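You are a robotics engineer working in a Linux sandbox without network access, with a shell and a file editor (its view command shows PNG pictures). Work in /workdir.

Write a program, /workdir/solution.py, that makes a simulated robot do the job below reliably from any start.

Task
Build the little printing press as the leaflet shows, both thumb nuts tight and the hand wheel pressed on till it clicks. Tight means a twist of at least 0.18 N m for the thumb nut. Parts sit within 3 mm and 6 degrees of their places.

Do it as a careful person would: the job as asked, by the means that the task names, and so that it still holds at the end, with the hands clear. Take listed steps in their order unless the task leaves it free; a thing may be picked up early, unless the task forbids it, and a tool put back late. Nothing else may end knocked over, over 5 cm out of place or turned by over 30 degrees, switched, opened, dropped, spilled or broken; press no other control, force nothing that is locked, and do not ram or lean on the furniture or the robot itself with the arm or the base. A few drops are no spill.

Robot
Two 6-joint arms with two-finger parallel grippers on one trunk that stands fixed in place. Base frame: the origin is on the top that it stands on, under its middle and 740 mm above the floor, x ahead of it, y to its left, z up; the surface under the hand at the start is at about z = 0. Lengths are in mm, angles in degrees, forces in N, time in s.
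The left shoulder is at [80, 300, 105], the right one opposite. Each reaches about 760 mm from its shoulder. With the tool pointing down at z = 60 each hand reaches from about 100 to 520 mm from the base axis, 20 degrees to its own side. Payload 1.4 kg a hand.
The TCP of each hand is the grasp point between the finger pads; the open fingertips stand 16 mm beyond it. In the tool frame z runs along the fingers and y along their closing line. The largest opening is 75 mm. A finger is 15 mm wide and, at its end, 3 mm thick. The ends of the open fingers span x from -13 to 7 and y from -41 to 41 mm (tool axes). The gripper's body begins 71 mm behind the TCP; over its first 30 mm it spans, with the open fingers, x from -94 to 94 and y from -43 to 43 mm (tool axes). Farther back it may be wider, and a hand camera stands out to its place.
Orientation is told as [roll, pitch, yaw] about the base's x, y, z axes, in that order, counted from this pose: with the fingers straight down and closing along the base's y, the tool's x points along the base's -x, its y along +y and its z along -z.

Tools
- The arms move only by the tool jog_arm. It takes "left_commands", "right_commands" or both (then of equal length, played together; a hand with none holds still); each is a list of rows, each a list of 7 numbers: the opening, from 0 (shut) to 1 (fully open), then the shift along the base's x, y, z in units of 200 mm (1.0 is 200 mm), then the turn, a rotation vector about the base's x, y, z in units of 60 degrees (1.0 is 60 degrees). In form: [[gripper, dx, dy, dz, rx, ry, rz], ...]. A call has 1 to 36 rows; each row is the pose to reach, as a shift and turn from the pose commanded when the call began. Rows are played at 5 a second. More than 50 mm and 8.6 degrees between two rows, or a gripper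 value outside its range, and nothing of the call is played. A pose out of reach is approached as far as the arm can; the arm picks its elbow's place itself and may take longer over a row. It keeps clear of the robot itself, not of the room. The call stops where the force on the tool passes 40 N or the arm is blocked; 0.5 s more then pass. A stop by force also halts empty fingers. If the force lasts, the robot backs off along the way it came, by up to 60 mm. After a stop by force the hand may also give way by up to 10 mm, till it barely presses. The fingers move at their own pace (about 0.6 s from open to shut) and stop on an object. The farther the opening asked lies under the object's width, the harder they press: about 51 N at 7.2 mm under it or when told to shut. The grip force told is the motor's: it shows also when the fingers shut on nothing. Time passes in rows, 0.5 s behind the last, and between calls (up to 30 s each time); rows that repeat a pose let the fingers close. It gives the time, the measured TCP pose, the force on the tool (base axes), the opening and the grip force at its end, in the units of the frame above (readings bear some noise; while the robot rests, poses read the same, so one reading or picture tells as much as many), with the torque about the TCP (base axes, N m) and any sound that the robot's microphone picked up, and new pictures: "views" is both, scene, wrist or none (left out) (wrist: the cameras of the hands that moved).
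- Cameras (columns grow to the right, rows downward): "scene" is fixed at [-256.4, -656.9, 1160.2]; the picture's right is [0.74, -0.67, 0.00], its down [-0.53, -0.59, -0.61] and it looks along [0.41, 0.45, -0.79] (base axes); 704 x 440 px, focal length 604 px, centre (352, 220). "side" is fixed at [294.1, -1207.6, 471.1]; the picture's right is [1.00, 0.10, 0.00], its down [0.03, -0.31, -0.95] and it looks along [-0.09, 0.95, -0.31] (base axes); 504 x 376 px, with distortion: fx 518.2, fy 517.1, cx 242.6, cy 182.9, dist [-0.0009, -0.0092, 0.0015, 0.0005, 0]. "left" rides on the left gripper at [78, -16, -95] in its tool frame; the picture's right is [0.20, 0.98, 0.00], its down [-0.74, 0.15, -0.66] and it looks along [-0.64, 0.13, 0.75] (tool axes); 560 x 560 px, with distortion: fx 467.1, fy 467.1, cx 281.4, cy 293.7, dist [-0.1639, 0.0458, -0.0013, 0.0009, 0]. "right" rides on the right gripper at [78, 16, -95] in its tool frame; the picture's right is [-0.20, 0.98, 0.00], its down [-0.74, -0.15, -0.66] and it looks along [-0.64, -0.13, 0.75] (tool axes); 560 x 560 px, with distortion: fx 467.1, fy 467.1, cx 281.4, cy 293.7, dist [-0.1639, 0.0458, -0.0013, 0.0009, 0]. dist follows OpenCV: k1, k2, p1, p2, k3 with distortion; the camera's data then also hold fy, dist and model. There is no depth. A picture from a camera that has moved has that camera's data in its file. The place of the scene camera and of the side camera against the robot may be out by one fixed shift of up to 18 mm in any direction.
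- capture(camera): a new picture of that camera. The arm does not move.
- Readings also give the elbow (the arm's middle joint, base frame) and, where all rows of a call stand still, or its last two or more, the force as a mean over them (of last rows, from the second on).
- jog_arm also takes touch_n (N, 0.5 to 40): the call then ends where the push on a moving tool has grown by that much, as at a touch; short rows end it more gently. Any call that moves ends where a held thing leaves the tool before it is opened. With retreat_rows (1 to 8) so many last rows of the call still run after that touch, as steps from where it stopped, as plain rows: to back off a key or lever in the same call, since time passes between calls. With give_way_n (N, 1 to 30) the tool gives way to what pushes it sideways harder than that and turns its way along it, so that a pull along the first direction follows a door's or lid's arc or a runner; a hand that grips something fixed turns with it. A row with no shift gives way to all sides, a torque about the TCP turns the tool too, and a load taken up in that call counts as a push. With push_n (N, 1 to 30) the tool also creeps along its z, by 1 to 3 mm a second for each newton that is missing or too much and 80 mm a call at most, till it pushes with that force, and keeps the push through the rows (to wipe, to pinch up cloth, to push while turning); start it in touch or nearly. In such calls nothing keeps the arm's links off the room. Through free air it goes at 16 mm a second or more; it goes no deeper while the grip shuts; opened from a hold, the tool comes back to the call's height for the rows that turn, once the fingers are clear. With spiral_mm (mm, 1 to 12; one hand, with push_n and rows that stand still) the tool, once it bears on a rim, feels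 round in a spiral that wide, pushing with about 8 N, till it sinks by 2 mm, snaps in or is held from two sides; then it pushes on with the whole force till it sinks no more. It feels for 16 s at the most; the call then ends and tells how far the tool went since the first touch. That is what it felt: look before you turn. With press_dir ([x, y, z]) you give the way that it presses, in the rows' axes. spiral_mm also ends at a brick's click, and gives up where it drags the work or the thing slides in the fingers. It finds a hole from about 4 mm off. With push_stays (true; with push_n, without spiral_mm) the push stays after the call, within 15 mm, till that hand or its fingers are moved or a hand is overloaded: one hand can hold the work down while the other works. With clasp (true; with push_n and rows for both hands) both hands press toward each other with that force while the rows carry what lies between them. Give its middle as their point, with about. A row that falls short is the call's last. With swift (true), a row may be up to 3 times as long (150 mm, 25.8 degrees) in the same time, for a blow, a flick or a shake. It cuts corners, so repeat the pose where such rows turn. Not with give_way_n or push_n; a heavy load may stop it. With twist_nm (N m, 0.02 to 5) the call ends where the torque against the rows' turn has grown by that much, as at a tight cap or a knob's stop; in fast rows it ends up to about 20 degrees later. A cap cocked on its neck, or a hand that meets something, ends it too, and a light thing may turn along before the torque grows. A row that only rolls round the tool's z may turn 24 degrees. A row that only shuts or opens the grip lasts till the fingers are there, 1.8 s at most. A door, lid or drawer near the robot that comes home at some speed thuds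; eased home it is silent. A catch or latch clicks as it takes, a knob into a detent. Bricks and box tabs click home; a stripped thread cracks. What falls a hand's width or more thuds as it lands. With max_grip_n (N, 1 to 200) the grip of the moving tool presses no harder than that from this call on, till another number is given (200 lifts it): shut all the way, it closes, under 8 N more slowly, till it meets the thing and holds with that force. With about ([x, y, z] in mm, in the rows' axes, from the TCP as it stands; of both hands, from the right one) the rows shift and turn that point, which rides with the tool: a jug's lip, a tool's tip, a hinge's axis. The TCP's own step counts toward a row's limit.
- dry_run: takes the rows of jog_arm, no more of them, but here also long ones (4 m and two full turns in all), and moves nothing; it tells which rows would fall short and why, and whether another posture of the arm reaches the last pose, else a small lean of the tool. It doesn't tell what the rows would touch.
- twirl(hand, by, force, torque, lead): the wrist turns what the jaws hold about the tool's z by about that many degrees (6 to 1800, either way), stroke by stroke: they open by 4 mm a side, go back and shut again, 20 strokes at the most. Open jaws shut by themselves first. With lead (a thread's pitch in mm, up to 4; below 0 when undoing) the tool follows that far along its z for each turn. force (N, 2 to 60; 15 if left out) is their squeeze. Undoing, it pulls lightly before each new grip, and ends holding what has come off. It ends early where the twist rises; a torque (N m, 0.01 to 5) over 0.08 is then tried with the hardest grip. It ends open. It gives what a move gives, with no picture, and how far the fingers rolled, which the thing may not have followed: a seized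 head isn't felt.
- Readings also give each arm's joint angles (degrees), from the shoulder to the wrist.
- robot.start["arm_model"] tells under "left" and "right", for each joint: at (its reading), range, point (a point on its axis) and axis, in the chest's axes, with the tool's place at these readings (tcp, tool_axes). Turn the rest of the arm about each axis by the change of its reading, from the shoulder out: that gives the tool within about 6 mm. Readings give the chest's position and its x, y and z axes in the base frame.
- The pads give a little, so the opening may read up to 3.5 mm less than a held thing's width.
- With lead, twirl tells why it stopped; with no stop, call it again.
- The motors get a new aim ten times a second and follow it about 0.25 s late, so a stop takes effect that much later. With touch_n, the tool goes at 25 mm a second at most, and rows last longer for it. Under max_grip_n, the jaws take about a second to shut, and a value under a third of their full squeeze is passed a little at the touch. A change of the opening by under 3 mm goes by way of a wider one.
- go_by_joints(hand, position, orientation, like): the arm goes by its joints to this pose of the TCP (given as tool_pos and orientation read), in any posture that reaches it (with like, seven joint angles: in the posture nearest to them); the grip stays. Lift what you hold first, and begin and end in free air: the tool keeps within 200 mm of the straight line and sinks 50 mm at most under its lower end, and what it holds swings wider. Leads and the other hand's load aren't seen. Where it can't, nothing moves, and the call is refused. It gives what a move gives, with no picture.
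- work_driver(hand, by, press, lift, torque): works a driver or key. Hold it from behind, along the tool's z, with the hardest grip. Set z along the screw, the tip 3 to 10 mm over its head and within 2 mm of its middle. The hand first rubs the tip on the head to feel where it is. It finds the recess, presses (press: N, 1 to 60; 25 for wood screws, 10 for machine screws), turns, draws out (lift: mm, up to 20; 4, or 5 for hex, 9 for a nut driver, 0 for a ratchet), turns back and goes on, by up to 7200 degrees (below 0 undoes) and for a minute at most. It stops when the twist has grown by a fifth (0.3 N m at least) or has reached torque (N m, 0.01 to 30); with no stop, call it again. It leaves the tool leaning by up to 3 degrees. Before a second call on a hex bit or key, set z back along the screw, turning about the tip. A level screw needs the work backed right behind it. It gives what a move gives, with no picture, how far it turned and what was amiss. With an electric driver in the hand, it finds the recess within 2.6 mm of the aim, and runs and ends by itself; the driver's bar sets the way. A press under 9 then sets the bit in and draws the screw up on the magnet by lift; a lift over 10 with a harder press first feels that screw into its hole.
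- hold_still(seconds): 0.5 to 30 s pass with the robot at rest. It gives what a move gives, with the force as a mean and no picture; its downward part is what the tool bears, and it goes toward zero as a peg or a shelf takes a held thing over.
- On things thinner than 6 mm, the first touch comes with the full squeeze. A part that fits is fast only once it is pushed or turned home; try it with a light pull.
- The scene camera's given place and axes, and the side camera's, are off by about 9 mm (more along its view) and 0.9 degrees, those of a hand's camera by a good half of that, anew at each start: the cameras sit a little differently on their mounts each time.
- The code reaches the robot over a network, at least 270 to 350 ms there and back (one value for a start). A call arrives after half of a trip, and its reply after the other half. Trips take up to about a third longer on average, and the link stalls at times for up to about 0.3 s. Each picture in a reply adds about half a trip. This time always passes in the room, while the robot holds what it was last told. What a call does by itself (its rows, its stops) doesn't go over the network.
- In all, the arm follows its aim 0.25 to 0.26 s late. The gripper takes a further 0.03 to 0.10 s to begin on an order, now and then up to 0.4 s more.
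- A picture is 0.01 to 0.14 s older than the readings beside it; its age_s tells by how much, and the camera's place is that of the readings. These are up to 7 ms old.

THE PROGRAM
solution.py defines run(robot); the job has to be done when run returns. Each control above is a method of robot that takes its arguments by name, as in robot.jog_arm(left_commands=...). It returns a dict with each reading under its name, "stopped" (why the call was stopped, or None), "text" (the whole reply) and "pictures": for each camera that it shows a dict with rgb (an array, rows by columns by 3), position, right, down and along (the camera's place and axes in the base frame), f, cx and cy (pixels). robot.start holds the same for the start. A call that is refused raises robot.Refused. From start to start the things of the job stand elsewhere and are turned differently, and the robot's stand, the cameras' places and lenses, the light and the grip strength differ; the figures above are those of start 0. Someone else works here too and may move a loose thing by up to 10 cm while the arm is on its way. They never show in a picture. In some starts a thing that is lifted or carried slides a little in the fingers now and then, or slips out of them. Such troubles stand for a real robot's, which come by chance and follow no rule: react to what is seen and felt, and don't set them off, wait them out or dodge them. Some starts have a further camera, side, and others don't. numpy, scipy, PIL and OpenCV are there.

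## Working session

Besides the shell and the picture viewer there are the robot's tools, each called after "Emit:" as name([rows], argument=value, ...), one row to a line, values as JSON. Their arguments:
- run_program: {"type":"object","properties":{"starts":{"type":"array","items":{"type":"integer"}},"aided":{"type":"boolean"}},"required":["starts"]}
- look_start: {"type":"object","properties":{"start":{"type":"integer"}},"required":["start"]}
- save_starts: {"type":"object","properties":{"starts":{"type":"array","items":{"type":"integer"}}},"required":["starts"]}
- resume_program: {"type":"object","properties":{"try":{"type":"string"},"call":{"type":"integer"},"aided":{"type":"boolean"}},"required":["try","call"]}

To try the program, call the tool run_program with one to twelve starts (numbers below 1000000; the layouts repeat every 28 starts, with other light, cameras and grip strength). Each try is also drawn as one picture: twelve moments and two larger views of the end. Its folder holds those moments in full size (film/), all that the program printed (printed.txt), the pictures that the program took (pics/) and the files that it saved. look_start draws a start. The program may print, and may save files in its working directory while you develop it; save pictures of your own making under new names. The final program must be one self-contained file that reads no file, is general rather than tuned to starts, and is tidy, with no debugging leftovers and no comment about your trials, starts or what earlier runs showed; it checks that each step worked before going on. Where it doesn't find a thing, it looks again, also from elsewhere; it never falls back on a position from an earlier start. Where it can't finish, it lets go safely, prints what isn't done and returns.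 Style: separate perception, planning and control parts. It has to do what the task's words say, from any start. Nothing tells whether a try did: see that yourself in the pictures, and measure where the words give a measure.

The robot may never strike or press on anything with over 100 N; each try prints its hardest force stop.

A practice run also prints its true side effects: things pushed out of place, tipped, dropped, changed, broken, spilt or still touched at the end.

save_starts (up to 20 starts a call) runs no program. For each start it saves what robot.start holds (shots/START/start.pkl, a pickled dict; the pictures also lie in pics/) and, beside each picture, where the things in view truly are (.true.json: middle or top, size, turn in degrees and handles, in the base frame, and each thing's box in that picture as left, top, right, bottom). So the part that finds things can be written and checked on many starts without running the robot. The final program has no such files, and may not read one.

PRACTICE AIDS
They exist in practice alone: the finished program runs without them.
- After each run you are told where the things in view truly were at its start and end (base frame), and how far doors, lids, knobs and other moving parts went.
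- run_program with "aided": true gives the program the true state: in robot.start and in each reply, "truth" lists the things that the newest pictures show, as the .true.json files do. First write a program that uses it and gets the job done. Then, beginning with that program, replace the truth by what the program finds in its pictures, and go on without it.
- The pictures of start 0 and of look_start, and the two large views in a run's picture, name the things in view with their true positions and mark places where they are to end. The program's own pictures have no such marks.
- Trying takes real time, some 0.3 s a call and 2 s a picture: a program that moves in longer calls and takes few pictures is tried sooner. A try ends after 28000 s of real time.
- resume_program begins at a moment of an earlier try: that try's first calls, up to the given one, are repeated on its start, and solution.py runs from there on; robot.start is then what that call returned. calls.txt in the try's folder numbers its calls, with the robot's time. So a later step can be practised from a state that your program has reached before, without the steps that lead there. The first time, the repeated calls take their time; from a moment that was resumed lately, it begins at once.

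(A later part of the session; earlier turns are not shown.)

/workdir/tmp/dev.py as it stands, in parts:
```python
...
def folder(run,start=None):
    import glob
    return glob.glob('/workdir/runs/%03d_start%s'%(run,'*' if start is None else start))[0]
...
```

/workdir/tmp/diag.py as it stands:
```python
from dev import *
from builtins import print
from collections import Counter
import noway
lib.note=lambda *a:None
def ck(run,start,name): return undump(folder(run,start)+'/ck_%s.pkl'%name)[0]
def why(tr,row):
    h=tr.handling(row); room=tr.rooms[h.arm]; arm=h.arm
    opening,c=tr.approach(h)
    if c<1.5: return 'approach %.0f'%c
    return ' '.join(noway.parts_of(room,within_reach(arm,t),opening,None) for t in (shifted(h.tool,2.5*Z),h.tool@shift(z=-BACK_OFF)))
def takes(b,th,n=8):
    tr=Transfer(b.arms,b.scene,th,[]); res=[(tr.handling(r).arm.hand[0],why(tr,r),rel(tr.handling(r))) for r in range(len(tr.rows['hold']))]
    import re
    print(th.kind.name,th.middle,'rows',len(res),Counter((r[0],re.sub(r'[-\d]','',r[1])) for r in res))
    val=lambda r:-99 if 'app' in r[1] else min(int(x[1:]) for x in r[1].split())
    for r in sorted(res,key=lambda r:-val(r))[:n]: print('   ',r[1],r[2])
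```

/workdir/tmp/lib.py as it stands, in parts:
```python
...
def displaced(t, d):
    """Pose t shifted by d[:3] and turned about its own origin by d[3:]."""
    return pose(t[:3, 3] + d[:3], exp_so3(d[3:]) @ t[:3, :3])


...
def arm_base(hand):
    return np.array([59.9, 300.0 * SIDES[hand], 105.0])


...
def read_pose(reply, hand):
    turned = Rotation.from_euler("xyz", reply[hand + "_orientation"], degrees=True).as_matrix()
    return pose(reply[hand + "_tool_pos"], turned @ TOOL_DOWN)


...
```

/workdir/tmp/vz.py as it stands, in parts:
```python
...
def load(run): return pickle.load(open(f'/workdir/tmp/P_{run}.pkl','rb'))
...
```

```bash
cd /workdir; sed -n 95,260p src/p60_clearance.py; cat src/p62_survey.py
```

```text
    def own_clearance(self, q, opening, load):
        """The hand's distance from the space that the robot guards around its upper arm, by the readings."""
        links = link_poses(self.arm.hand, q)
        tool = inverse(links[1]) @ links[-1] @ pose(TCP_OFFSET)
        camera = apply(tool @ self.arm.calibration.nominal_mount, [-CAMERA_DEPTH * Z])
        limit = UPPER_ARM.from_points(camera, FAR + CAMERA_RADIUS) - CAMERA_RADIUS
        return UPPER_ARM.from_pieces(hand_pieces(tool, opening)[1:] + load_pieces(tool, load), min(limit, FAR / 2))

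    def passable(self, path, opening, load, margin):
        """Whether a path keeps the margin, or near its ends as much of it as they have."""
        ends = np.array([self.clearance(q, opening, load, margin) for q in (path[0], path[-1])])
        steps, lengths = resample(self.arm.hand, path, 14.0)
        for k in np.argsort(np.abs(np.arange(len(steps)) % 4 - 1.5), kind="stable"):
            needed = min(margin, *(ends - 1 + margin / 100 * np.array([lengths[k], lengths[-1] - lengths[k]])))
            if self.clearance(steps[k], opening, load, margin) < needed:
                return False
        return True


def sweep(hand, a, b):
    """Roughly how far the farthest point of the hand travels between two postures."""
    distance, angle = gap(forward(hand, a), forward(hand, b))
    return distance + 2.2 * angle


def resample(hand, path, stride):
    """Postures along a path, about a stride apart, and the way covered up to each."""
    steps, lengths = [path[0]], [0.0]
    for a, b in zip(path, path[1:]):
        length = sweep(hand, a, (a + b) / 2) + sweep(hand, (a + b) / 2, b)
        count = int(length / stride) + 1
        steps += [a + (b - a) * k / count for k in range(1, count + 1)]
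        lengths += list(lengths[-1] + length * np.arange(1, count + 1) / count)
    return np.array(steps), np.array(lengths)


def within_limits(q, margin=4.0):
    return np.clip(q, JOINT_LIMITS[0] + np.radians(margin), JOINT_LIMITS[1] - np.radians(margin))


def raised(hand, q, height):
    """The posture with the tool lifted to a height; it leans and draws in as far as it has to."""
    tool = forward(hand, q)
    inward = np.r_[unit((arm_base(hand) - tool[:3, 3])[:2]), 0]
    for draw in range(0, 300, 25):
        higher = backward(hand, pose(max(0.0, height - tool[2, 3]) * Z + draw * inward) @ tool)
        if not np.isnan(higher).any() and joint_margin(within_limits(higher)) > 1:
            return within_limits(higher)
    return q


def eased(arm, tool, point, leans):
    """A tool pose that leans outward about one of its points by the first of some angles that the wrist allows."""
    pivot = pose(apply(tool, point))
    axis = np.cross((pivot - arm.foot)[:3, 3], Z)
    tools = (pivot @ turn(axis, lean) @ inverse(pivot) @ tool for lean in leans)
    return next((t for t in tools if joint_margin(arm.calibration.joints(t)) > 2), tool)


def within_reach(arm, tool):
    """The posture for a tool pose; the tool leans outward about its TCP if the wrist demands it."""
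    return within_limits(arm.calibration.joints(eased(arm, tool, (0, 0, 0), range(0, 30, 2))), 1.0)


def escape(room, q, opening, load):
    """Short steps from a cramped posture, each to where there is more room."""
    hand, rng = room.arm.hand, np.random.default_rng(0)
    way, best = [q], room.clearance(q, opening, load, 24)
    for moves in rng.uniform(-1, 1, (40, 12, 6)) * RADIANS * np.repeat([4, 1], 3):
        if best < 24:
            steps = [backward(hand, displaced(forward(hand, way[-1]), move)) for move in moves]
            clearances = [room.clearance(step, opening, load, 24) for step in steps]
            if max(clearances) > best + 0.2:
                way, best = way + [steps[int(np.argmax(clearances))]], max(clearances)
    return way


def plan_path(room, start, goal, opening, load=None):
    """Postures that lead from start to goal without touching anything, or None."""
    if np.isnan(goal).any():
        return None
    if path := plain_path(room, start, goal, opening, load):
        return path
    first, last = (escape(room, q, opening, load) for q in (start, goal))
    path = plain_path(room, first[-1], last[-1], opening, load)
    return path and first[:-1] + path + last[-2::-1]


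def plain_path(room, start, goal, opening, load):
    """A clear path that is straight, or raised, or raised and bent once; None if there is none."""
    hand, rng = room.arm.hand, np.random.default_rng(0)

    @lru_cache(maxsize=None)
    def path(k):
        if k < 6:
            ends, z = [start, goal] * (k > 0), (0, 120, 170, 210, 260, 320)[k]
        else:
            ends, z = [start, within_limits((start + goal) / 2 + rng.normal(0, 0.3, 6)), goal], rng.uniform(150, 300)
        return [start] + [raised(hand, q, z) for q in ends] + [goal]

    options = ((path(k), margin) for margin, count in ((22, 6), (12, 16), (5, 50)) for k in range(count))
    return next((way for way, margin in options if room.passable(way, opening, load, margin)), None)


def reach_cost(arm, tools, most_lean=0.0):
    """For many tool poses at once: inf out of reach, else the more the nearer a joint is to its limit.

    Where the wrist would bend too far, the tool may lean outward by some degrees, at a cost.
    """
    q, into = arm.calibration.joints(tools), inverse(arm.calibration.base)
    lean = np.clip(np.degrees(q[..., WRIST] - JOINT_LIMITS[1, WRIST]) + 2.6, 0, most_lean)
    q[..., WRIST] -= np.radians(lean)
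    margin = joint_margin(q)
    for corner in ((85, 0, -100), (-80, 0, -85)):
        points = apply(into, tools[..., :3, :3] @ corner + tools[..., :3, 3])
        cramped = (np.linalg.norm(points[..., :2] - arm_base(arm.hand)[:2], axis=-1) < 65) & (points[..., 2] < 160)
        margin = np.where(cramped, -1.0, margin)
    return np.where(margin > 2.5, 5 / np.maximum(margin, 2.5) + 2 * lean, np.inf)


def shifted(tools, vectors):
    """Many poses, each moved by a vector."""
    moved = np.array(tools)
    moved[..., :3, 3] += vectors
    return moved


@lru_cache(maxsize=None)
def tool_orientations():
    leans = [np.eye(3)] + [turn(apply(turn(Z, a), X), lean)[:3, :3]
                           for lean in (12, 25, 38, 52) for a in range(0, 360, 30)]
    return np.array([lean @ turn(Z, yaw)[:3, :3] @ TOOL_DOWN for lean in leans for yaw in range(0, 360, 15)])


def plan_views(room, point, distances, direction=Z, shun=(), lowest=0.0, see=None):
    """Postures, the best first, from which the hand's camera shows a point clear of the fingers.

    The camera should lie toward direction from the point and away from the directions in shun;
    the TCP stays above lowest; most of the points in see must be in plain sight.
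    """
    arm, mount = room.arm, room.arm.calibration.mount
    rotations = np.tile(tool_orientations(), (len(distances), 1, 1))
    ranges = np.repeat(distances, len(tool_orientations()))
    toward_camera = -rotations @ mount[:3, :3] @ unit((0, -0.24, 1))
    tools = np.tile(np.eye(4), (len(rotations), 1, 1))
    tools[:, :3, :3], tools[:, :3, 3] = rotations, point + toward_camera * ranges[:, None] - rotations @ mount[:3, 3]
    postures = arm.calibration.joints(tools)
    cost = reach_cost(arm, tools) + 6 * (1 - toward_camera @ unit(direction)) + 2.5 * np.abs(np.log(ranges / distances[0]))
    cost += 0.25 * np.nan_to_num(np.abs(postures - arm.q).sum(1))
    for earlier in shun:
        cost += 4 * np.exp((toward_camera @ unit(earlier) - 1) / 0.12)
    cost[(tools[:, 2, 3] < lowest) | (toward_camera[:, 2] < 0.3)] = np.inf
    order = np.argsort(cost)[:np.isfinite(cost).sum()]
    for point in HAND_TIPS:
        order = order[~room.obstacles.crowd(tools[order, :3, :3] @ point + tools[order, :3, 3], 15)]
    in_sight = (k for k in order if see is None or room.hides(apply(tools[k], mount[:3, 3]), see).mean() < 0.3)
    for k in itertools.islice(in_sight, 300):
        if all(room.clearance(postures[k], opening, arm.carried, 16) > 15 for opening in (MAX_OPENING, arm.opening)):
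            yield postures[k], float(cost[k])
def view_worth(lens, cameras, points):
    """How well a camera at one pose or at each of many shows each point, from 0 to 1."""
    offsets = points - cameras[..., None, :3, 3]
    distance = np.linalg.norm(offsets, axis=-1)
    near, steep = np.clip((560 - distance) / 200, 0, 1), np.clip((-offsets[..., 2] / distance - 0.45) / 0.25, 0, 1)
    return lens.sees(lens.pixels(offsets @ cameras[..., :3, :3]), 20) * near * steep


def shown(picture, points):
    """How well a picture that was taken shows each point."""
    worth = view_worth(picture, picture.pose, points)
    seen = np.flatnonzero(worth)
    worth[seen] *= ~picture.hides(points[seen])
    return worth


@lru_cache(maxsize=None)
def high_postures(count=1500):
    """Postures spread over an arm's reach that hold its hand high and point it more or less down."""
    rng, postures = np.random.default_rng(0), []
    while len(postures) < count:
        q = np.radians(rng.uniform([-95, -50, 35, 45, -35, -105], [95, 44, 130, 83, 35, 105]))
        tool = forward("left", q)
        if 175 < tool[2, 3] < 300 and tool[2, 2] < -0.55:
            postures.append(q)
    return np.array(postures)


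class Survey:
    """Chooses, one after another, the views of an arm that add most to what is seen of some points."""

    def __init__(self, room, points):
        arm = room.arm
        self.room, self.points, self.postures = room, points, high_postures()
        self.cameras = np.array([arm.calibration.tool(q) @ arm.calibration.mount for q in self.postures])
        self.worth = np.vstack([view_worth(arm.lens, cameras, points).astype(np.float32)
                                for cameras in np.array_split(self.cameras, 15)])
        self.checked = set()

    def check(self, k):
        self.checked.add(k)
        arm, q, eye = self.room.arm, self.postures[k], self.cameras[k, :3, 3]
        if self.room.clearance(q, MAX_OPENING, arm.carried, 16) < 15:
            self.worth[k] = 0
        else:
            seen = np.flatnonzero(self.worth[k])
            own = Obstacles(arm_pieces(arm, q)[:2])
            self.worth[k, seen] *= ~(self.room.hides(eye, self.points[seen]) | own.hide(eye, self.points[seen]))

    def next(self, need, least_gain):
        """The next posture, given how much is still needed of each point; None if no view adds enough."""
        way = 1 + 0.12 * np.abs(self.postures - self.room.arm.q).sum(1)
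        gain = np.minimum(self.worth, need).sum(1)
        while gain.max() > least_gain:
            k = int(np.argmax(gain * (gain > least_gain) / way))
            if k in self.checked:
                self.worth[np.linalg.norm(self.cameras[:, :3, 3] - self.cameras[k, :3, 3], axis=1) < 50] = 0
                return self.postures[k]
            self.check(k)
            gain[k] = np.minimum(self.worth[k], need).sum()
        return None
```

```bash
cd /workdir; sed -n 1,240p src/p16_parts.py
```

```text
# =============================================================================
# The parts of the press, and the robot's own body
# =============================================================================
# The frame's x runs along the rollers, toward the hand wheel; its name plate faces -y.

POST_X, STUD_Y, POST_TOP, STUD_TOP = 46.0, 21.0, 118.0, 134.0
BOTH = (-1, 1)
SAME = (np.eye(4),)
HALF_TURN = (np.eye(4), turn(Z, 180))


@dataclass
class Grip:
    """A place for the pads: its middle, the closing line, and how far the fingertips pass it.

    A skew grip holds a part by two of its edges: good enough to move it, not to build it in.
    """
    point: tuple
    across: np.ndarray
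    width: float
    leads: tuple
    cost: float = 0.0
    cost_at_seat: float = 0.0
    skew: bool = False


@dataclass(eq=False)
class Kind:
    """A kind of part. Its seats are poses in the frame, reached along the direction opposite to way_out."""
    name: str
    shape: Shape
    colour: str
    grips: list
    seats: list = ()
    entry: float = 0.0              # distance from the seat at which it first has to be in line
    close_fit: float = None         # distance from the seat at which the close fit begins
    sink: float = 3.0               # how far it sinks into the close fit before it surely is in
    drop: float = 4.0               # distance from the seat at which it may be let go
    guided: bool = True             # whether the frame leads it all the way to its seat
    leeway: tuple = (2, 2, 2, 4)    # how far from its seat it may be found along x, y and z, and at what angle
    slides: bool = False            # whether it lies loose in its seat, so that it can be slid into place
    lies_on: "Kind" = None          # the flat part that bears it there
    chocks: float = 0.0             # the height of what keeps it from rolling where it is first found
    alike: tuple = HALF_TURN        # turns that leave it as it is
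    round_about: np.ndarray = None
    ups: tuple = (Z,)               # its axes that can point up when it rests, the usual one first
    way_out: np.ndarray = field(default_factory=Z.copy)
    marks: float = 0.0              # how far to either side of its middle it stands out most
    lookalikes: tuple = ()          # moves that leave it nearly as it is

    @property
    def middle(self):
        return self.shape.middle

    @property
    def nose(self):
        """The point that goes first into the frame."""
        return self.middle - self.way_out * (self.middle - self.shape.low)

    @property
    def radius(self):
        return self.shape.radius

    @property
    def small(self):
        return self.radius < 40

    @property
    def skim(self):
        """How near the fingertips may come to the ground; for a thin part they touch it."""
        return 0.8 if (self.shape.high - self.shape.low).min() > 5 else -0.6

    @cached_property
    def symmetries(self):
        rolls = SAME if self.round_about is None else [turn(self.round_about, a) for a in range(0, 360, 15)]
        return np.array([roll @ t for roll in rolls for t in self.alike])

    def standing(self, up):
        """Its pose when it rests at the origin with this axis up."""
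        t = pose(rotation=swing(up, Z))
        middle, lowest = apply(t, self.middle), apply(t, self.shape.corners)[:, 2].min()
        return shift(-middle[0], -middle[1], -lowest) @ t

    def nearest(self, t, reference):
        """Pose t, turned in a way that leaves the part as it is, as near as can be to the reference."""
        options = [t @ s for s in self.alike]
        if self.round_about is not None:
            axes = [o[:3, :3] @ self.round_about for o in options]
            options = [pose(o[:3, 3], swing(reference[:3, :3] @ self.round_about, axis) @ reference[:3, :3])
                       for o, axis in zip(options, axes)]
        return min(options, key=lambda o: gap(o, reference)[1])


def frame_shape():
    solids = [box(69.7, 64.8, (0, 11.8), 2.0, "teal"), box(31, (-65.3, -64), (1, 11), 0, "yellow")]
    for a in BOTH:
        x = (a * POST_X - 5.9, a * POST_X + 5.9)
        solids += [box(x, 31.8, (11, 23.8), 0.3, "teal"), box(31.7, (a * 47.4, a * 56.6), (49.6, 57), 1.0)]
        for b in BOTH:
            solids += [box(x, (b * 8.5, b * 31.8), (12, POST_TOP), 1.6, "teal"),
                       cylinder(2, 2.85, (117, 133.7 if a != b else 123.7), (a * POST_X, b * STUD_Y), 0.7),
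                       cylinder(2, 3.9, (11, 50), (a * 25, b * 52))]
    return Shape(solids, step=3.0)


def bearing_solids(height, paint):
    """An H section with a notch for the shaft in its top."""
    floor, solids = height - 11, []
    for x, y in (((-9.4, -6.5), 13.9), ((6.5, 9.4), 13.9), ((-6.5, 6.5), 7.9)):
        solids.append(box(x, y, (0, floor), 0.2, paint))
        ear = np.array([(5.4, floor), (y, floor), (y, height), (7.45, height), (5.4, height - 5)])
        solids += [prism(0, ear * (s, 1), x, 0.2, paint) for s in BOTH]
    return solids


def brass_shape():
    lips = [prism(2, np.array([(6.5, 7.9), (-6.5, 7.9), (6.5, 13)]) * s, (22.7, 22.9), 0, "yellow") for s in BOTH]
    return Shape(bearing_solids(22.9, "yellow") + lips, step=1.0)


def white_shape():
    return Shape([s.moved(shift(z=39.9) @ turn(X, 180)) for s in bearing_solids(39.9, "white")], step=1.2)


def roller_shape(shaft_end, paint):
    return Shape([cylinder(0, 16, (-35.6, 35.6), bevel=2.0, paint=paint),
                  cylinder(0, 5, (-57.6, shaft_end), bevel=0.8)], step=2.0)


def bed_shape():
    handles = [box(21.8, (s * 83.2, s * 94.9), (5.7, 21.7), 1.5, "black") for s in BOTH]
    return Shape([box(38.9, 94.9, (0, 5.7), 0.8)] + handles, step=2.5)


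def bridge_shape():
    bars = [box((s * 36.6, s * 55.4), 31.9, (0, 7.8), 0.3, "teal") for s in BOTH]
    holes = [edge for a in BOTH for b in BOTH for level, facing in ((0, -1), (7.8, 1))
             for edge in rim(2, 3.75, level, facing, (a * POST_X, b * STUD_Y))]
    return Shape(bars + [box(36.6, 12.9, (0, 7.8), 0.3, "teal")], holes, step=2.0)


def nut_shape():
    return Shape([cylinder(2, 12.5, (5.6, 15.7), bevel=0.9, paint="yellow"), cylinder(2, 7.2, (0, 6), paint="yellow")],
                 rim(2, 3.35, 15.7, 1) + rim(2, 3.35, 0, -1), step=1.0)


def wheel_shape():
    return Shape([cylinder(0, 27.4, (8.2, 24.2), bevel=1.4, paint="red"),
                  cylinder(0, 10.8, (0, 9), bevel=0.3, paint="red")], rim(0, 5.3, 0, -1))


def skew_grips(height):
    """Grips over two opposite upright edges of a bearing."""
    lines = [apply(turn(Z, angle), X) for angle in (30, 60, -30, -60)]
    return [Grip((0, 0, height), line, round(np.abs(line) @ (18.8, 27.8, 0)), (7,), 4, skew=True) for line in lines]


FRAME = Kind("frame", frame_shape(), "teal", [], alike=SAME)
BRASS = Kind("brass bearing", brass_shape(), "yellow",
             [Grip((0, 0, 13), X, 19, (7, 9)), Grip((0, 0, 12), Y, 28, (7,), 1.5), Grip((0, 0, 12), Z, 23, (7,), 3),
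              *skew_grips(13)],
             [shift(s * POST_X, 0, 24) for s in BOTH], entry=94, close_fit=94, drop=30, leeway=(2, 2, 2, 8),
             ups=(Z, X, Y, -Z), lookalikes=(shift(z=22.9) @ turn(X, 180),))
STEEL = Kind("steel roller", roller_shape(57.6, "steel"), "steel",
             [Grip((x, 0, 0), Y, 32, (7, 9), abs(x) / 12) for x in (0, 4, -4, 8, -8)],
             [shift(z=41)], entry=82, drop=18, guided=False, leeway=(4, 3, 3, 6), chocks=5, round_about=X, marks=38)
BED = Kind("bed", bed_shape(), "black", [Grip((0, 89, 15), Y, 12, (7,)), Grip((0, 89, 15), Y, 12, (5, 3.5), 3)],
           [shift(z=57)], entry=61, close_fit=61, guided=False, leeway=(2.5, 12, 2, 8), slides=True, marks=89)
PAD = Kind("felt pad", Shape([box(27.9, 64.9, (0, 3.7), 0.5, "red")], step=2.5), "red",
           [Grip((0, y, 2), X, 56, (4, 1.5), y / 30) for y in (0, 15, 25, 35, 45)]
           + [Grip((0, y, 2), X, 56, (1, 0, -1), 7) for y in (48, 56)],
           [shift(z=63)], entry=55, drop=6, guided=False, leeway=(8, 12, 2, 10), slides=True, lies_on=BED,
           alike=HALF_TURN + tuple(shift(z=3.7) @ turn(a, 180) for a in (X, Y)))
BLACK = Kind("black roller", roller_shape(77.6, "black"), "black",
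             [Grip((x, 0, 0), Y, 32, (7, 9), abs(x) / 10) for x in (0, 8, -8, 16, -16)],
             [shift(z=83)], entry=40, guided=False, leeway=(2.5, 4.5, 2, 5), chocks=5, alike=SAME, round_about=X,
             lookalikes=(turn(Z, 180), shift(20) @ turn(Z, 180), shift(20), shift(-20)))
WHITE = Kind("white bearing", white_shape(), "white",
             [Grip((0, 0, 31), X, 19, (4, 7)), Grip((0, 0, 22), X, 19, (6,), 1), Grip((0, 0, 16), X, 19, (6, 10), 2),
              Grip((0, 0, 30), Y, 28, (6, 9), 1.5), *skew_grips(30)],
             [shift(s * POST_X, 0, 77.5) for s in BOTH], entry=40.5, close_fit=40.5, drop=22, leeway=(2, 2, 2, 8),
             ups=(Z, X, Y, -Z), lookalikes=(shift(z=39.9) @ turn(X, 180),))
BRIDGE = Kind("bridge", bridge_shape(), "teal",
              [Grip((0, 0, 4), Y, 26, (7, 2.5, 0.5)), Grip((POST_X, 0, 4), Y, 64, (7, 2.5), 3, 14)],
              [shift(z=POST_TOP)], entry=16, close_fit=16,
              alike=HALF_TURN + tuple(shift(z=7.8) @ turn(a, 180) for a in (X, Y)))
NUT = Kind("thumb nut", nut_shape(), "yellow", [Grip((0, 0, 11), Y, 25, (5,))],
           [shift(s * POST_X, -s * STUD_Y, 126) for s in BOTH], entry=8, close_fit=8, sink=1.1,
           leeway=(2.5, 2.5, 9, 10), alike=SAME, round_about=Z, ups=(Z, -Z, X))
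WHEEL = Kind("hand wheel", wheel_shape(), "red", [Grip((16, 0, 0), Y, 54, (8, 5)), Grip((16, 0, 20), X, 16, (7,), 2.5)],
             [shift(62.5, 0, 83)], entry=17, close_fit=13, sink=6, leeway=(3.5, 2.5, 2.5, 6), chocks=8, alike=SAME,
             round_about=X, ups=(Z, -X), way_out=X, lookalikes=(shift(32.4) @ turn(Z, 180),))
STOCK = [FRAME, BRASS, BRASS, STEEL, BED, PAD, BLACK, WHITE, WHITE, BRIDGE, NUT, NUT, WHEEL]
SEARCH_ORDER = [(FRAME,), (BRIDGE,), (PAD,), (WHEEL,), (BRASS, NUT), (BED,), (BLACK,), (STEEL,), (WHITE,)]


def finger_solids(side):
    """One finger in the tool frame, as four pieces from its tip to its root."""
    levels = [(15.9, (-7.6, 5.1), (0.3, 3.3)), (-12.5, (-28.8, 6.4), (0.3, 7.3)), (-37.4, (-54, 6.0), (2.0, 18.5)),
              (-50, (-81, 5.8), (3.0, 24.2)), (-55, (-105, 6.0), (2.0, 26)), (-70, (-105, 6.5), (0.3, 27))]
    rings = [[(x, side * y, z) for x in xs for y in ys] for z, xs, ys in levels]
    return [Solid(sum(rings[a:b], []), 0.4) for a, b in ((0, 2), (1, 3), (2, 4), (3, 6))]


FINGERS = {side: Shape(finger_solids(side)) for side in BOTH}
FINGERTIPS = {side: Shape(FINGERS[side].solids[:1], step=50, grain=3.5) for side in BOTH}
FINGER_ROOTS = {side: Shape(FINGERS[side].solids[1:], step=50, grain=6.0) for side in BOTH}
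PALM = Shape([box((-96, 8), 43, (-100, -71))], step=50, grain=7.0)
HAND_MOTOR = Shape([cylinder(2, 32, (-200, -95), (-44, 0))], step=50, grain=11.0)
CAMERA_BRACKET = Shape([box((64, 106), 36, (-126, -82)), box((-20, 80), 30, (-136, -108))], step=50, grain=11.0)
CAMERA_DEPTH, CAMERA_RADIUS = 11.0, 17.0
HAND_TIPS = [(x, side * y, z) for x, y, z in ((0, 40, 16), (-45, 50, -30), (-100, 60, -60), (100, 30, -90)) for side in BOTH]
ARM_LINKS = {1: Shape([box(34, 40, (-30, 295))], step=50),
             2: Shape([box((-90, 30), 40, (-30, 50)), box((-90, -30), 32, (0, 280))], step=50),
             3: Shape([box((-80, 35), 36, (-35, 110))], step=50)}
ARM_BALLS = {2: [(-60, 0, z) for z in range(40, 250, 35)], 3: [(0, 0, 0), (0, 0, 74), (-45, 0, 74)]}
UPPER_ARM_BALLS = [(-6, 0, z) for z in range(70, 270, 24)]
ARM_BALL_RADIUS = 40.0
ARM_FOOT = Shape([cylinder(2, 44, (-105, 30)), box(38, 102, (-105, -99))], step=50)
# The robot itself keeps a hand out of these spaces around its own arm.
FOOT_GUARD = Shape([cylinder(2, 50, (-105, 10)), box(52, 116, (-105, -86))], step=50)
UPPER_ARM_GUARD = Shape([Solid([(*p, z) for z, r in ((-46, 14), (-28, 40), (0, 49), (50, 49), (85, 35))
                                for p in circle(r, sides=16)]), cylinder(2, 35, (0, 295))], step=50)
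MAST = Shape([cylinder(2, 53, (0, 55)), cylinder(2, 45, (0, 115)),
              cylinder(2, 25, (0, 600)).moved(shift(z=100) @ turn(Y, -20))], step=50)
TABLE = block(600, 600, (-20, 0))


def finger_pieces(tool, opening):
    return [(FINGERS[side], tool @ shift(y=side * opening / 2)) for side in BOTH]


def hand_pieces(tool, opening):
    fingers = [(part[side], tool @ shift(y=side * opening / 2)) for part in (FINGERTIPS, FINGER_ROOTS) for side in BOTH]
    return [(CAMERA_BRACKET, tool), (PALM, tool), (HAND_MOTOR, tool)] + fingers


def load_pieces(tool, load):
    """The placed shape of a load, which is a shape and its pose in the tool frame, or None."""
    return [(load[0], tool @ load[1])] if load else []
```

```bash
cd /workdir; cat tmp/d7.py; cat tmp/d18.py; ls runs | tail -15; grep -n "gravity_torques\|\.SAG\|\.PLAY\|\.ZERO\|\.MOUNT\|\.BASE\|values\[" src/*.py tmp/{full,dev,tru,mock1,t1,t16}.py | grep -v p30_
```

```text
import re,sys,glob,numpy as np
# cumulative in-hand shift along the camera ray, and taps, per insertion
for f in sorted(glob.glob('/workdir/runs/029_*/dev.txt')+glob.glob('/workdir/runs/030_*/dev.txt')):
    cur=None
    for l in open(f):
        m=re.search(r'BEGIN (\w+)',l)
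        if m: cur=m[1]; acc=np.zeros(3); taps=[]; hand='?'
        if not cur or not cur.startswith(sys.argv[1]): continue
        if ' closed ' in l and not taps: acc=np.zeros(3)
        m=re.search(r"plan \['(\w)",l)
        if m: hand=m[1]
        m=re.search(r'in hand \S+ \d+ \[(.*?)\]',l)
        if m and not taps: acc+=np.array(m[1].split(),float)[:3]
        m=re.search(r'tap \[.*?\] (\S+) (\S+) \[(.*?)\]',l)
        if m: taps.append((float(m[2]),np.array(m[3].split(),float)))
        if 'release' in l and taps:
            print(f.split('/')[-2][4:],cur,hand,'acc',acc.round(1),'ray %.1f'%(acc@[-.64,0,.75]),'n',len(taps),[t[0] for t in taps[:2]],taps[-1][0],taps[-1][1][:2]); taps=[]
from diag import *
run,st,a,b=map(int,sys.argv[1:5]); h=sys.argv[5]; log=pickle.load(open(folder(run,st)+'/log.pkl','rb')); cmd=None
for n,name,k,rep in log:
    if h+'_commands' in k:
        m=read_pose(rep,h)
        if cmd is None or rep['stopped'] or any('out of reach' in x for x in rep): cmd=m
        else: cmd=displaced(cmd,np.array(k[h+'_commands'][-1][1:])*ROW_UNITS)
        if a<=n<=b and len(k[h+'_commands'])>8: print(n,(difference(cmd,m)/RADIANS).round(1),np.degrees(backward(h,m)-backward(h,cmd)).round(1))
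        if n==359: print(rep['text'][:700])
029_start86
029_start87
029_start91
030_start112
030_start113
030_start114
030_start115
030_start116
030_start117
030_start118
030_start120
030_start121
030_start122
030_start123
030_start128
src/p10_kinematics.py:61:def gravity_torques(links):
src/p40_fitting.py:108:            step = times * np.sqrt(values[k]) * axes[:, k] * units
src/p65_grasps.py:186:                self.rows[key] = np.concatenate([old, values[keep]]) if len(old) else values[keep]
tmp/tru.py:24:        foot=arm_base(a.hand); a.calibration.values[:2]=(apply(W,foot)-foot)[:2]; a.calibration.values[5]=-heading(B); a.q=a.rest=a.parking
tmp/t16.py:16:    out='%3d L%d r%d b%d rel%d J4 %.0f %.0f:'%(seed,seed%28,np.linalg.norm(d),np.degrees(np.arctan2(d[1],d[0])),wrap(heading(sc.frame.pose)-np.degrees(np.arctan2(d[1],d[0]))),arms[0].calibration.values[9],arms[1].calibration.values[9]); bad=''
```

```bash
cd /workdir; export OMP_NUM_THREADS=1; for k in bed brass white bridge hand; do python3 tmp/d7.py $k | cut -c1-130 | sed 's/acc.*ray/ray/'; done | awk '{$1=$1};1' | cut -c1-100; grep -n "bed" -A28 runs/030_start112/dev.txt | sed -n '/BEGIN bed/,/!!/p' | cut -c1-170 | head -40
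```

```text
start100 bed0 l ray 0.6 n 2 [-3.0, -5.1] -5.1 [-0.2 1.5]
start101 bed0 l ray -0.6 n 1 [-7.6] -7.6 [-1.1 -3.5]
start103 bed0 l ray -1.3 n 1 [-6.9] -6.9 [-0.4 -2.1]
start79 bed0 l ray 2.1 n 1 [-44.2] -44.2 [10.4 5.1]
start82 bed0 l ray -1.0 n 1 [-5.0] -5.0 [-0.4 -1.6]
start86 bed0 l ray -0.3 n 1 [-7.7] -7.7 [ 0.5 -1.3]
start91 bed0 l ray 1.5 n 2 [-2.0, -7.7] -7.7 [2.2 0.4]
start112 bed0 l ray 3.2 n 4 [-2.9, -2.9] -3.1 [-0.1 0.4]
start113 bed0 l ray -1.9 n 1 [-5.7] -5.7 [1.1 1.8]
start114 bed0 l ray 0.6 n 1 [-5.0] -5.0 [-0.2 -1.5]
start115 bed0 l ray -1.9 n 1 [-5.3] -5.3 [-0.4 1.3]
start116 bed0 l ray 1.2 n 1 [-9.2] -9.2 [1.8 4.1]
start117 bed0 l ray 2.9 n 1 [-40.3] -40.3 [-5.6 18.8]
start118 bed0 l ray -1.2 n 1 [-6.0] -6.0 [1.2 2.6]
start120 bed0 l ray 4.5 n 5 [-2.5, -2.3] -3.2 [-0.3 0.7]
start121 bed0 l ray 1.9 n 2 [-2.4, -6.0] -6.0 [2.2 1.7]
start123 bed0 l ray 4.0 n 1 [-5.0] -5.0 [-1.5 -1.8]
start128 bed0 l ray 0.6 n 1 [-4.9] -4.9 [0.3 1.8]
start100 brass0 l ray -0.2 n 1 [-5.3] -5.3 [ 0.3 -0. ]
start100 brass1 r ray -1.1 n 1 [-8.5] -8.5 [-0.2 0.6]
start101 brass0 l ray 0.4 n 1 [-4.9] -4.9 [-0.9 -0.3]
start101 brass1 l ray -0.5 n 1 [-6.8] -6.8 [-0.5 0.2]
start103 brass0 l ray -0.7 n 1 [-9.5] -9.5 [0. 0.9]
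start103 brass1 l ray -0.1 n 1 [-5.8] -5.8 [0.1 0.5]
start79 brass0 l ray -1.0 n 1 [-8.1] -8.1 [-0. 0.4]
start79 brass1 l ray -0.7 n 1 [-8.6] -8.6 [-0.2 0.6]
start82 brass0 l ray -1.4 n 1 [-7.2] -7.2 [-0.7 0.8]
start82 brass1 r ray -1.8 n 1 [-8.3] -8.3 [ 1. -0.1]
start86 brass0 l ray -0.3 n 1 [-4.8] -4.8 [0.4 0.7]
start86 brass1 l ray -0.4 n 1 [-7.0] -7.0 [ 0.8 -0.1]
start87 brass0 r ray -0.3 n 1 [-9.6] -9.6 [-0.2 0.5]
start91 brass0 l ray -1.1 n 1 [-5.1] -5.1 [ 0.4 -0.2]
start91 brass1 l ray -0.6 n 1 [-7.8] -7.8 [0.5 0.8]
start112 brass0 l ray -1.2 n 1 [-7.4] -7.4 [-0.3 -0.2]
start112 brass1 r ray -1.3 n 1 [-7.7] -7.7 [0.4 0.1]
start113 brass0 r ray 0.6 n 1 [-8.6] -8.6 [0.8 0.6]
start113 brass1 l ray -2.3 n 1 [-3.7] -3.7 [ 0.3 -0.2]
start114 brass0 l ray -0.7 n 1 [-6.4] -6.4 [0.8 0.9]
start114 brass1 l ray -1.9 n 1 [-8.5] -8.5 [ 0.9 -1.3]
start115 brass0 l ray -1.9 n 1 [-8.2] -8.2 [0.6 0.9]
start115 brass1 r ray -0.1 n 1 [-8.0] -8.0 [-0.1 0.7]
start116 brass0 l ray 0.4 n 1 [-7.0] -7.0 [0.2 1. ]
start116 brass1 l ray -0.6 n 1 [-5.5] -5.5 [0.2 0.3]
start117 brass0 l ray -0.5 n 1 [-4.1] -4.1 [0.3 0.4]
start117 brass1 l ray -1.0 n 1 [-7.0] -7.0 [0.4 0.8]
start118 brass0 l ray -1.1 n 1 [-5.1] -5.1 [0.9 0. ]
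start118 brass1 l ray -1.2 n 1 [-4.8] -4.8 [1.1 0.2]
start120 brass0 l ray 0.3 n 1 [-5.7] -5.7 [-0.6 -0.6]
start120 brass1 l ray -3.1 n 1 [-5.4] -5.4 [-0.2 -0.5]
start121 brass0 l ray -0.1 n 1 [-4.9] -4.9 [-0.1 -0.6]
start121 brass1 l ray -1.0 n 1 [-5.7] -5.7 [-1.2 0.1]
start122 brass0 l ray 0.0 n 1 [-7.3] -7.3 [0.2 0.4]
start123 brass0 l ray 0.6 n 1 [-5.1] -5.1 [-0.2 0.6]
start123 brass1 l ray -0.0 n 1 [-6.4] -6.4 [-0.3 0.6]
start128 brass0 l ray -0.3 n 1 [-5.6] -5.6 [0.1 0.1]
start128 brass1 r ray -0.2 n 1 [-7.3] -7.3 [0.7 0.6]
start100 white0 r ray 0.2 n 2 [-1.8, -6.7] -6.7 [-0.3 0.3]
start100 white1 l ray 0.6 n 1 [-6.1] -6.1 [ 0.3 -1.4]
start101 white0 l ray -0.5 n 1 [-7.1] -7.1 [-0.2 -0.2]
start101 white1 l ray -0.6 n 1 [-5.3] -5.3 [-0.3 -1.1]
start103 white0 l ray -0.6 n 1 [-6.3] -6.3 [-0.4 0.6]
start103 white1 l ray 1.2 n 1 [-7.9] -7.9 [-0.6 0.6]
start79 white0 l ray 0.5 n 1 [-6.4] -6.4 [-0.5 0.7]
start79 white1 l ray -0.3 n 1 [-7.6] -7.6 [-0.3 0.9]
start82 white0 r ray -0.1 n 1 [-7.0] -7.0 [-0. -1.2]
start82 white1 r ray -2.1 n 1 [-8.0] -8.0 [-0.1 -0.8]
start86 white0 l ray -0.4 n 1 [-5.2] -5.2 [ 0.8 -0.1]
start91 white0 r ray -1.4 n 1 [-5.6] -5.6 [-0. -0.5]
start91 white1 l ray 1.5 n 1 [-7.1] -7.1 [-0.6 0.1]
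start112 white0 r ray -0.9 n 1 [-8.5] -8.5 [0.6 0.7]
start112 white1 r ray -0.9 n 1 [-7.4] -7.4 [0.5 0.6]
start113 white0 r ray -0.3 n 1 [-7.2] -7.2 [0.1 0.5]
start113 white1 r ray -2.3 n 2 [3.2, -10.0] -10.0 [0.6 2. ]
start114 white0 l ray -0.5 n 1 [-6.7] -6.7 [0.8 0.3]
start114 white1 l ray -1.4 n 1 [-7.6] -7.6 [ 0.2 -1.4]
start115 white0 r ray -0.6 n 1 [-7.8] -7.8 [-0.5 1.7]
start115 white1 l ray 0.8 n 1 [-5.6] -5.6 [0.3 0.2]
start116 white0 l ray 0.3 n 1 [-6.1] -6.1 [-0.4 0.7]
start116 white1 l ray 0.5 n 1 [-7.3] -7.3 [-0.6 0.3]
start117 white0 l ray -0.4 n 1 [-6.6] -6.6 [0.1 0.8]
start117 white1 l ray 0.1 n 1 [-7.8] -7.8 [-0.1 1.5]
start117 white1 l ray -1.4 n 1 [-7.1] -7.1 [0.3 1.3]
start117 white1 l ray -0.2 n 1 [-6.2] -6.2 [0.4 0.9]
start117 white1 l ray -1.3 n 1 [-5.0] -5.0 [0.7 1. ]
start118 white0 r ray 0.6 n 1 [-7.7] -7.7 [-0.9 0.6]
start118 white1 r ray 0.5 n 1 [-7.5] -7.5 [-0.6 0.6]
start120 white0 l ray -0.2 n 1 [-6.4] -6.4 [-0.7 -0.7]
start120 white1 l ray 0.1 n 1 [-8.3] -8.3 [-0.1 -0.8]
start121 white0 l ray -0.6 n 1 [-7.0] -7.0 [-0.7 1. ]
start121 white1 l ray -0.3 n 1 [-5.3] -5.3 [-0.1 0.6]
start123 white0 l ray -0.2 n 1 [-6.0] -6.0 [-0.1 0.7]
start123 white1 l ray -0.8 n 1 [-5.1] -5.1 [0. 0.7]
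start128 white0 l ray -0.2 n 1 [-6.0] -6.0 [ 0.4 -0.6]
start128 white1 r ray -0.9 n 1 [-8.7] -8.7 [0.3 0.1]
start100 bridge0 l ray 0.3 n 1 [-5.0] -5.0 [ 0.8 -0.8]
start101 bridge0 r ray 0.1 n 1 [-7.2] -7.2 [0.4 0.5]
start103 bridge0 r ray 0.7 n 1 [-10.5] -10.5 [-0.7 0. ]
start79 bridge0 r ray 0.3 n 1 [-8.2] -8.2 [-1.6 -0.3]
start82 bridge0 l ray -0.2 n 1 [-6.4] -6.4 [-1.6 0.3]
start91 bridge0 r ray 0.4 n 1 [-11.2] -11.2 [-0.2 -0.9]
start112 bridge0 r ray 0.5 n 1 [-9.2] -9.2 [0.8 0.7]
start113 bridge0 r ray 0.5 n 1 [-10.8] -10.8 [1.1 0.6]
start114 bridge0 l ray -0.8 n 1 [-6.5] -6.5 [ 0.5 -0.3]
start115 bridge0 l ray 2.4 n 41 [-1.8, -2.5] -5.1 [0.7 0.4]
start116 bridge0 l ray 2.3 n 1 [-7.3] -7.3 [-0.8 1.2]
start118 bridge0 r ray 0.5 n 1 [-6.2] -6.2 [-0.7 -0.2]
start120 bridge0 l ray 1.0 n 1 [-8.3] -8.3 [-1.5 -1. ]
start121 bridge0 l ray -0.2 n 1 [-4.8] -4.8 [-1.2 0.7]
start123 bridge0 r ray -0.4 n 1 [-7.5] -7.5 [-0.9 1. ]
start128 bridge0 l ray -0.3 n 1 [-5.0] -5.0 [ 1.1 -0.9]
start101 hand0 r ray 1.2 n 1 [-7.7] -7.7 [0. 0.5]
start103 hand0 l ray -1.0 n 1 [-14.3] -14.3 [ 0. -0.6]
start79 hand0 l ray 1.3 n 4 [-0.2, 0.1] -10.8 [ 0. -0.5]
start82 hand0 r ray 3.4 n 1 [-7.8] -7.8 [ 0. -0.5]
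start91 hand0 r ray -0.1 n 1 [-13.5] -13.5 [0. 1.]
start113 hand0 r ray 0.8 n 1 [-13.4] -13.4 [0. 1.4]
start114 hand0 l ray 0.2 n 1 [-11.3] -11.3 [0. 1.7]
start116 hand0 l ray -0.1 n 1 [-12.0] -12.0 [0. 1.]
start118 hand0 l ray -0.9 n 13 [-0.2, -0.6] -13.8 [0. 2.1]
start120 hand0 r ray 3.5 n 1 [-11.7] -11.7 [ 0. -0.8]
start121 hand0 l ray -1.6 n 1 [-15.2] -15.2 [0. 1.1]
start123 hand0 l ray -0.2 n 2 [-0.4, -10.6] -10.6 [0. 1.3]
111:[287 202/1510s] BEGIN bed0
112:[293 203/1531s]  p90 examine bed 2 0.78 633 [ 0.5  0.  -1.8  3.   0.2  0.2]
113-[293 203/1532s]  p90 plan ['l tcp[292. 341.  37.] lean7 w12 q[ 22.  -9. 132.  56.  -8. -73.] g[-2. 89. 24.]', 'l tcp[334. 146.  86.] lean7 w12 q[-27.   5. 108.  62.  
114-[296 204/1542s]  p91 pregrasp 0.71 199 [ 0.   1.8 -0.1 -2.4  0.2  0. ]
115-[301 204/1552s]  p91 closed 11.6 12 [-0.6 -0.2 -0.5  0.   0.   0.1]
116-[304 204/1562s]  p92 in hand 0.64 137 [-1.1  0.5  0.4 -0.9 -3.2 -0.1] 11.6
117-[304 204/1562s]  p92 plan ['l tcp[335. 146.  85.] lean4 w12 q[-26.   7. 106.  65.  -2. -28.] g[-2. 89. 23.]']
118-[306 205/1577s]  p93 in hand 0.71 139 [-0.6  0.3  1.8  1.2  1.1  0.4] 11.6
119-[306 205/1577s]  p93 frame 0.75 189 [-0.1 -0.   0.1  0.  -0.1  0. ]
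120-[312 205/1588s]  p94 in hand 0.71 139 [-0.2  0.1  0.4  0.  -0.2  0.1] 11.6
121-[312 206/1588s]  p94 frame 0.76 210 [-0.4  0.   0.3  0.1  0.  -0.1]
122-[315 206/1603s]  p94 tap [-0. -0.  0.] 2.9 -2.9 [-0.5  0.1  0. ]
123-[321 207/1634s]  p94 tap [ 0.6 -0.   0. ] 2.9 -2.9 [-0.2 -1.1  0. ]
124-[327 207/1666s]  p94 tap [0.8 0.3 0. ] 2.9 -3.0 [-0.2 -0.2  0. ]
125-[333 208/1698s]  p94 tap [1.1 0.5 0. ] 2.9 -3.1 [-0.1  0.4  0. ]
126-[339 208/1715s]  p95 in hand 0.53 108 [-0.8  0.1 -0.2 -0.4  6.3 -0.4] 11.6
127-[339 209/1715s]  p95 frame 0.78 235 [-2.5  1.7 -0.7  0.2  0.   0. ]
128-[345 209/1738s]  p95 set [0. 0. 0.] 5.56 [-6.2  2.9  0. ]
129-[351 209/1758s]  p95 set [ 3.7 -1.8  0. ] 5.42 [-5.8  2.6  0. ]
130-[357 209/1775s]  p95 set [ 7.2 -3.3  0. ] 5.44 [-5.3  2.6  0. ]
131-[357 209/1775s]  p95 release 5.44 [-5.3  2.6  0. ]
132:[365 216/1809s]  p97 examine bed 2 0.74 389 [   0.1   -2.7    0.1   -0.3   -0.1 -178.5]
133-[365 216/1809s]  p97 sits [-0.1  2.7  0.1] 1.51
134-[365 216/1809s]  p97 nudge l tcp[332. 143.  86.] lean7 w12 q[-28.   4. 108.  63.  -4. -32.] g[-2. 89. 24.]
135-[368 217/1823s]  p98 pregrasp 0.81 136 [ 0.2 -0.3 -0.1  0.2 -0.1  0.1]
136-[376 217/1836s]  p98 closed 11.6 12 [-0.1 -0.4 -0.7 -0.1 -0.   0. ]
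137-[377 217/1839s]  p99 in hand 0.79 117 [-0.4 -0.  -0.7 -0.2 -0.1  0. ] 11.6
138-[377 218/1839s]  p99 frame 0.8 198 [-0.   0.4 -0.2  0.1 -0.1 -0. ]
139-[377 218/1839s]  p99 slide [-0.5  3.5] -1.56
140-[383 218/1856s]  p100 in hand 0.79 119 [ 0. -0. -0.  0.  0.  0.] 11.6
141-[383 218/1856s]  p100 frame 0.8 185 [ 0.   0.3 -0.1  0.1 -0.1  0. ]
142-[383 218/1856s]  p100 slide [0.4 0.9] 0.11
143-[385 218/1864s]  p101 in hand 0.79 122 [ 0.1 -0.  -0.1 -0.   0.1  0. ] 11.6
144-[385 218/1864s]  p101 frame 0.8 183 [-0.1  0.3 -0.1  0.1 -0.1  0. ]
145-[385 218/1864s]  p101 slide [0.4 0.2] 0.27
146:[393 225/1908s]  p103 examine bed 2 0.73 417 [ -0.3   0.   -0.2   0.3  -0.2 180. ]
147:[393 225/1908s] DONE bed0 [1. 0. 0.] rss 446
148:[393 225/1908s] CK bed0 call 393
149-[393 225/1908s] BEGIN felt0
150-[397 227/1926s]  p105 examine felt pad 2 0.88 319 [-0.1 -0.1 -0.7  1.2 -0.6 -0.1]
```

```bash
cd /workdir; export OMP_NUM_THREADS=1; cat > tmp/d19.py <<'E'
from diag import *
from builtins import print
# measured minus commanded at the end of long moves that are followed by a capture
for st in (113,114,116,118,120,121,123,128,112):
    log=pickle.load(open(folder(30,st)+'/log.pkl','rb')); out=[]
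    for h in ('left','right'):
        cmd=None; D=[]
        for i,(n,name,k,rep) in enumerate(log):
            if h+'_commands' in k and isinstance(rep,dict):
                m=read_pose(rep,h)
                if cmd is None or rep['stopped'] or any('out of reach' in x for x in rep): cmd=m
                else: cmd=displaced(cmd,np.array(k[h+'_commands'][-1][1:])*ROW_UNITS)
                r=np.array(k[h+'_commands'])
                if np.linalg.norm(r[-1,1:4])>.4 and rep[h+'_grasp_force']<5: D.append(gap(cmd,m))
        D=np.array(D); out.append('%s n%d d %s a %s'%(h[0],len(D),np.percentile(D[:,0],[50,90,100]).round(1),np.percentile(D[:,1],[50,90,100]).round(2)))
    print(st,*out)
E
python3 tmp/d19.py
```

```text
113 l n55 d [2.2 3.4 5.3] a [0.46 0.66 0.85] r n35 d [6.9 8.3 9.6] a [2.07 2.45 2.64]
114 l n52 d [2.1 3.4 4.9] a [0.38 0.56 0.72] r n22 d [1.8 2.4 3.4] a [0.39 0.66 0.99]
116 l n49 d [1.8 2.7 3.9] a [0.36 0.62 0.79] r n20 d [1.4 3.  3.9] a [0.33 0.69 1.26]
118 l n52 d [2.8 4.5 6.9] a [0.38 0.63 0.84] r n36 d [2.  3.1 4.5] a [0.39 0.73 0.88]
120 l n49 d [1.7 3.4 4.9] a [0.43 0.68 0.88] r n20 d [2.6 3.1 3.9] a [0.84 1.05 1.13]
121 l n42 d [1.9 2.8 3.9] a [0.37 0.66 0.77] r n18 d [1.6 2.8 2.9] a [0.48 0.64 0.72]
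123 l n49 d [1.7 3.  4.7] a [0.4  0.79 0.87] r n24 d [2.2 3.  3.9] a [0.34 0.6  0.71]
128 l n92 d [1.9 3.7 5.7] a [0.61 1.16 1.51] r n47 d [2.2 4.1 6.5] a [0.59 0.82 1.08]
112 l n60 d [1.7 5.  7.1] a [0.54 1.04 1.59] r n57 d [3.7 5.1 7.3] a [1.32 1.61 1.66]
```

```bash
cd /workdir; export OMP_NUM_THREADS=1; grep -n -B3 "met something" runs/030_start128/dev.txt | cut -c1-200 | head -20; cat tmp/lg.py
```

```text
257-[629 200/2838s]  p136 examine thumb nut 2 0.71 254 [-0.2 -0.4  0.  -2.   1.8  1.7]
258-[629 201/2839s]  p136 plan ['r tcp[277. 238.  25.] lean37 w25 q[ 63.  54.  50.  45. -29. -41.] g[-8.  0. 19.]', 'r tcp[130. 208. 150.] lean37 w25 q[ 80.  30.  65.  46. -16. -17.] g[-8.  0. 19.]']
259-[633 202/2854s]  p137 pregrasp 0.81 153 [-0.1  0.6  0.1  1.2  0.4 -0.5]
260:[638 202/2861s]   !! the fingers have met something on their way
261:[641 202/2866s] PRINT Setback with the thumb nut: the fingers have met something on their way.
"""lg.py RUN START A B: calls"""
from dev import *
from builtins import print
log=pickle.load(open(folder(int(sys.argv[1]),int(sys.argv[2]))+'/log.pkl','rb'))
for n,name,k,rep in log:
    if int(sys.argv[3])<=n<=int(sys.argv[4]):
        h=[x for x in('left','right') if x+'_commands' in k]
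        if not h: print(n,name,k); continue
        h=h[0]; rows=np.array(k[h+'_commands'])
        print(n,h[0],len(rows),(rows[-1]*[75,200,200,200,60,60,60]).round(1),rep[h+'_tool_pos'],np.round(rep[h+'_joint angles']),'F',np.round(rep[h+'_contact_force']),rep['stopped'] or '',{a:b for a,b in rep.items() if 'reach' in a or a=='heard'} or '')
```

```bash
cd /workdir; export OMP_NUM_THREADS=1; python3 tmp/lg.py 30 128 632 640 | cut -c1-200; cat > tmp/d20.py <<'E'
from diag import *
from builtins import print
# response to single-row corrections: moved/commanded along the command, by size and reach
R=[]
for st in (113,114,116,118,120,121,123,128,112):
    log=pickle.load(open(folder(30,st)+'/log.pkl','rb'))
    for h in ('left','right'):
        last=None
        for n,name,k,rep in log:
            if h+'_commands' in k and isinstance(rep,dict):
                m=read_pose(rep,h); r=np.array(k[h+'_commands'])
                if len(r)==1 and last is not None:
                    d=r[0,1:4]*200; mv=(m-last)[:3,3]
                    if np.linalg.norm(d)>.3: R.append((np.linalg.norm(d),mv@d/(d@d),np.linalg.norm(mv-d),np.linalg.norm(m[:2,3]-arm_base(h)[:2])))
                last=m
R=np.array(R)
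for r0,r1 in ((0,300),(300,450),(450,900)):
  for a,b in ((.3,1),(1,2),(2,3),(3,9)):
    s=R[(R[:,0]>a)&(R[:,0]<=b)&(R[:,3]>r0)&(R[:,3]<=r1)]
    if len(s): print(r0,a,b,len(s),'ratio',np.percentile(s[:,1],[5,25,50,75,95]).round(2),'err',np.percentile(s[:,2],[50,90]).round(1))
E
python3 tmp/d20.py
```

```text
632 r 25 [  32.    34.5  583.7 -180.1    0.3   -1.7  131.6] [284.7, 214.6, 73.4] [ 60.  49.   0.  52.  49.  60. -43.] F [-1. -2.  0.]  
633 capture {'camera': 'right'}
634 r 7 [ 32.   -5.3  12.4 -18.1   1.1   0.3   0.1] [278.9, 227.2, 52.6] [ 62.  50.   0.  54.  44.  60. -42.] F [ 8. 10.  2.]  
635 r 1 [32.  -2.5  0.7 -1.6 -0.2  0.2  0.1] [274.8, 226.1, 45.4] [ 62.  51.   0.  56.  44.  60. -42.] F [ -8. -11.  -2.]  
636 r 1 [32.   1.2  1.7  4.9  0.4 -0.3 -0.1] [276.7, 229.0, 55.8] [ 62.  50.   0.  54.  44.  60. -42.] F [4. 9. 2.]  
637 r 1 [32.  -0.5 -0.9 -4.5 -0.5  0.1  0.1] [276.6, 226.7, 47.5] [ 62.  51.   0.  55.  44.  60. -42.] F [-6. -8. -2.]  
638 r 1 [32.  -0.5  1.2  3.   0.2  0.1  0.2] [274.9, 230.2, 56.8] [ 62.  51.   0.  53.  45.  59. -42.] F [-3. -5. -2.]  
639 r 5 [32.  -0.   1.5  6.1  0.5 -0.1  0.1] [276.0, 232.6, 61.5] [ 62.  51.   0.  51.  46.  59. -42.] F [0. 0. 0.]  
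640 r 3 [32.  0.  0.  0.  0.  0.  0.] [276.0, 232.6, 61.4] [ 62.  51.   0.  51.  46.  59. -42.] F [ 0.  1. -0.]  
0 0.3 1 259 ratio [-0.21  0.13  0.59  1.38  2.49] err [0.8 1.3]
0 1 2 103 ratio [-0.04  0.21  0.76  1.22  1.92] err [1.  1.5]
0 2 3 74 ratio [0.05 0.43 1.05 1.3  1.55] err [1.2 2.5]
0 3 9 66 ratio [0.08 0.6  0.99 1.15 1.44] err [1.2 3.2]
300 0.3 1 289 ratio [-0.22  0.13  0.45  1.36  2.94] err [0.7 1.4]
300 1 2 145 ratio [-0.04  0.25  0.69  1.24  1.96] err [1.1 1.8]
300 2 3 72 ratio [0.12 0.69 0.94 1.23 1.56] err [1.3 2.3]
300 3 9 99 ratio [0.4  0.87 1.1  1.35 1.64] err [1.4 2.7]
450 0.3 1 61 ratio [-0.23  0.15  0.58  1.3   3.55] err [0.8 2.4]
450 1 2 37 ratio [-0.38  0.11  0.99  1.41  2.36] err [1.2 2.5]
450 2 3 36 ratio [0.14 0.63 1.   1.33 2.14] err [1.7 2.6]
450 3 9 42 ratio [0.41 0.91 1.14 1.6  2.23] err [1.8 4.8]
```

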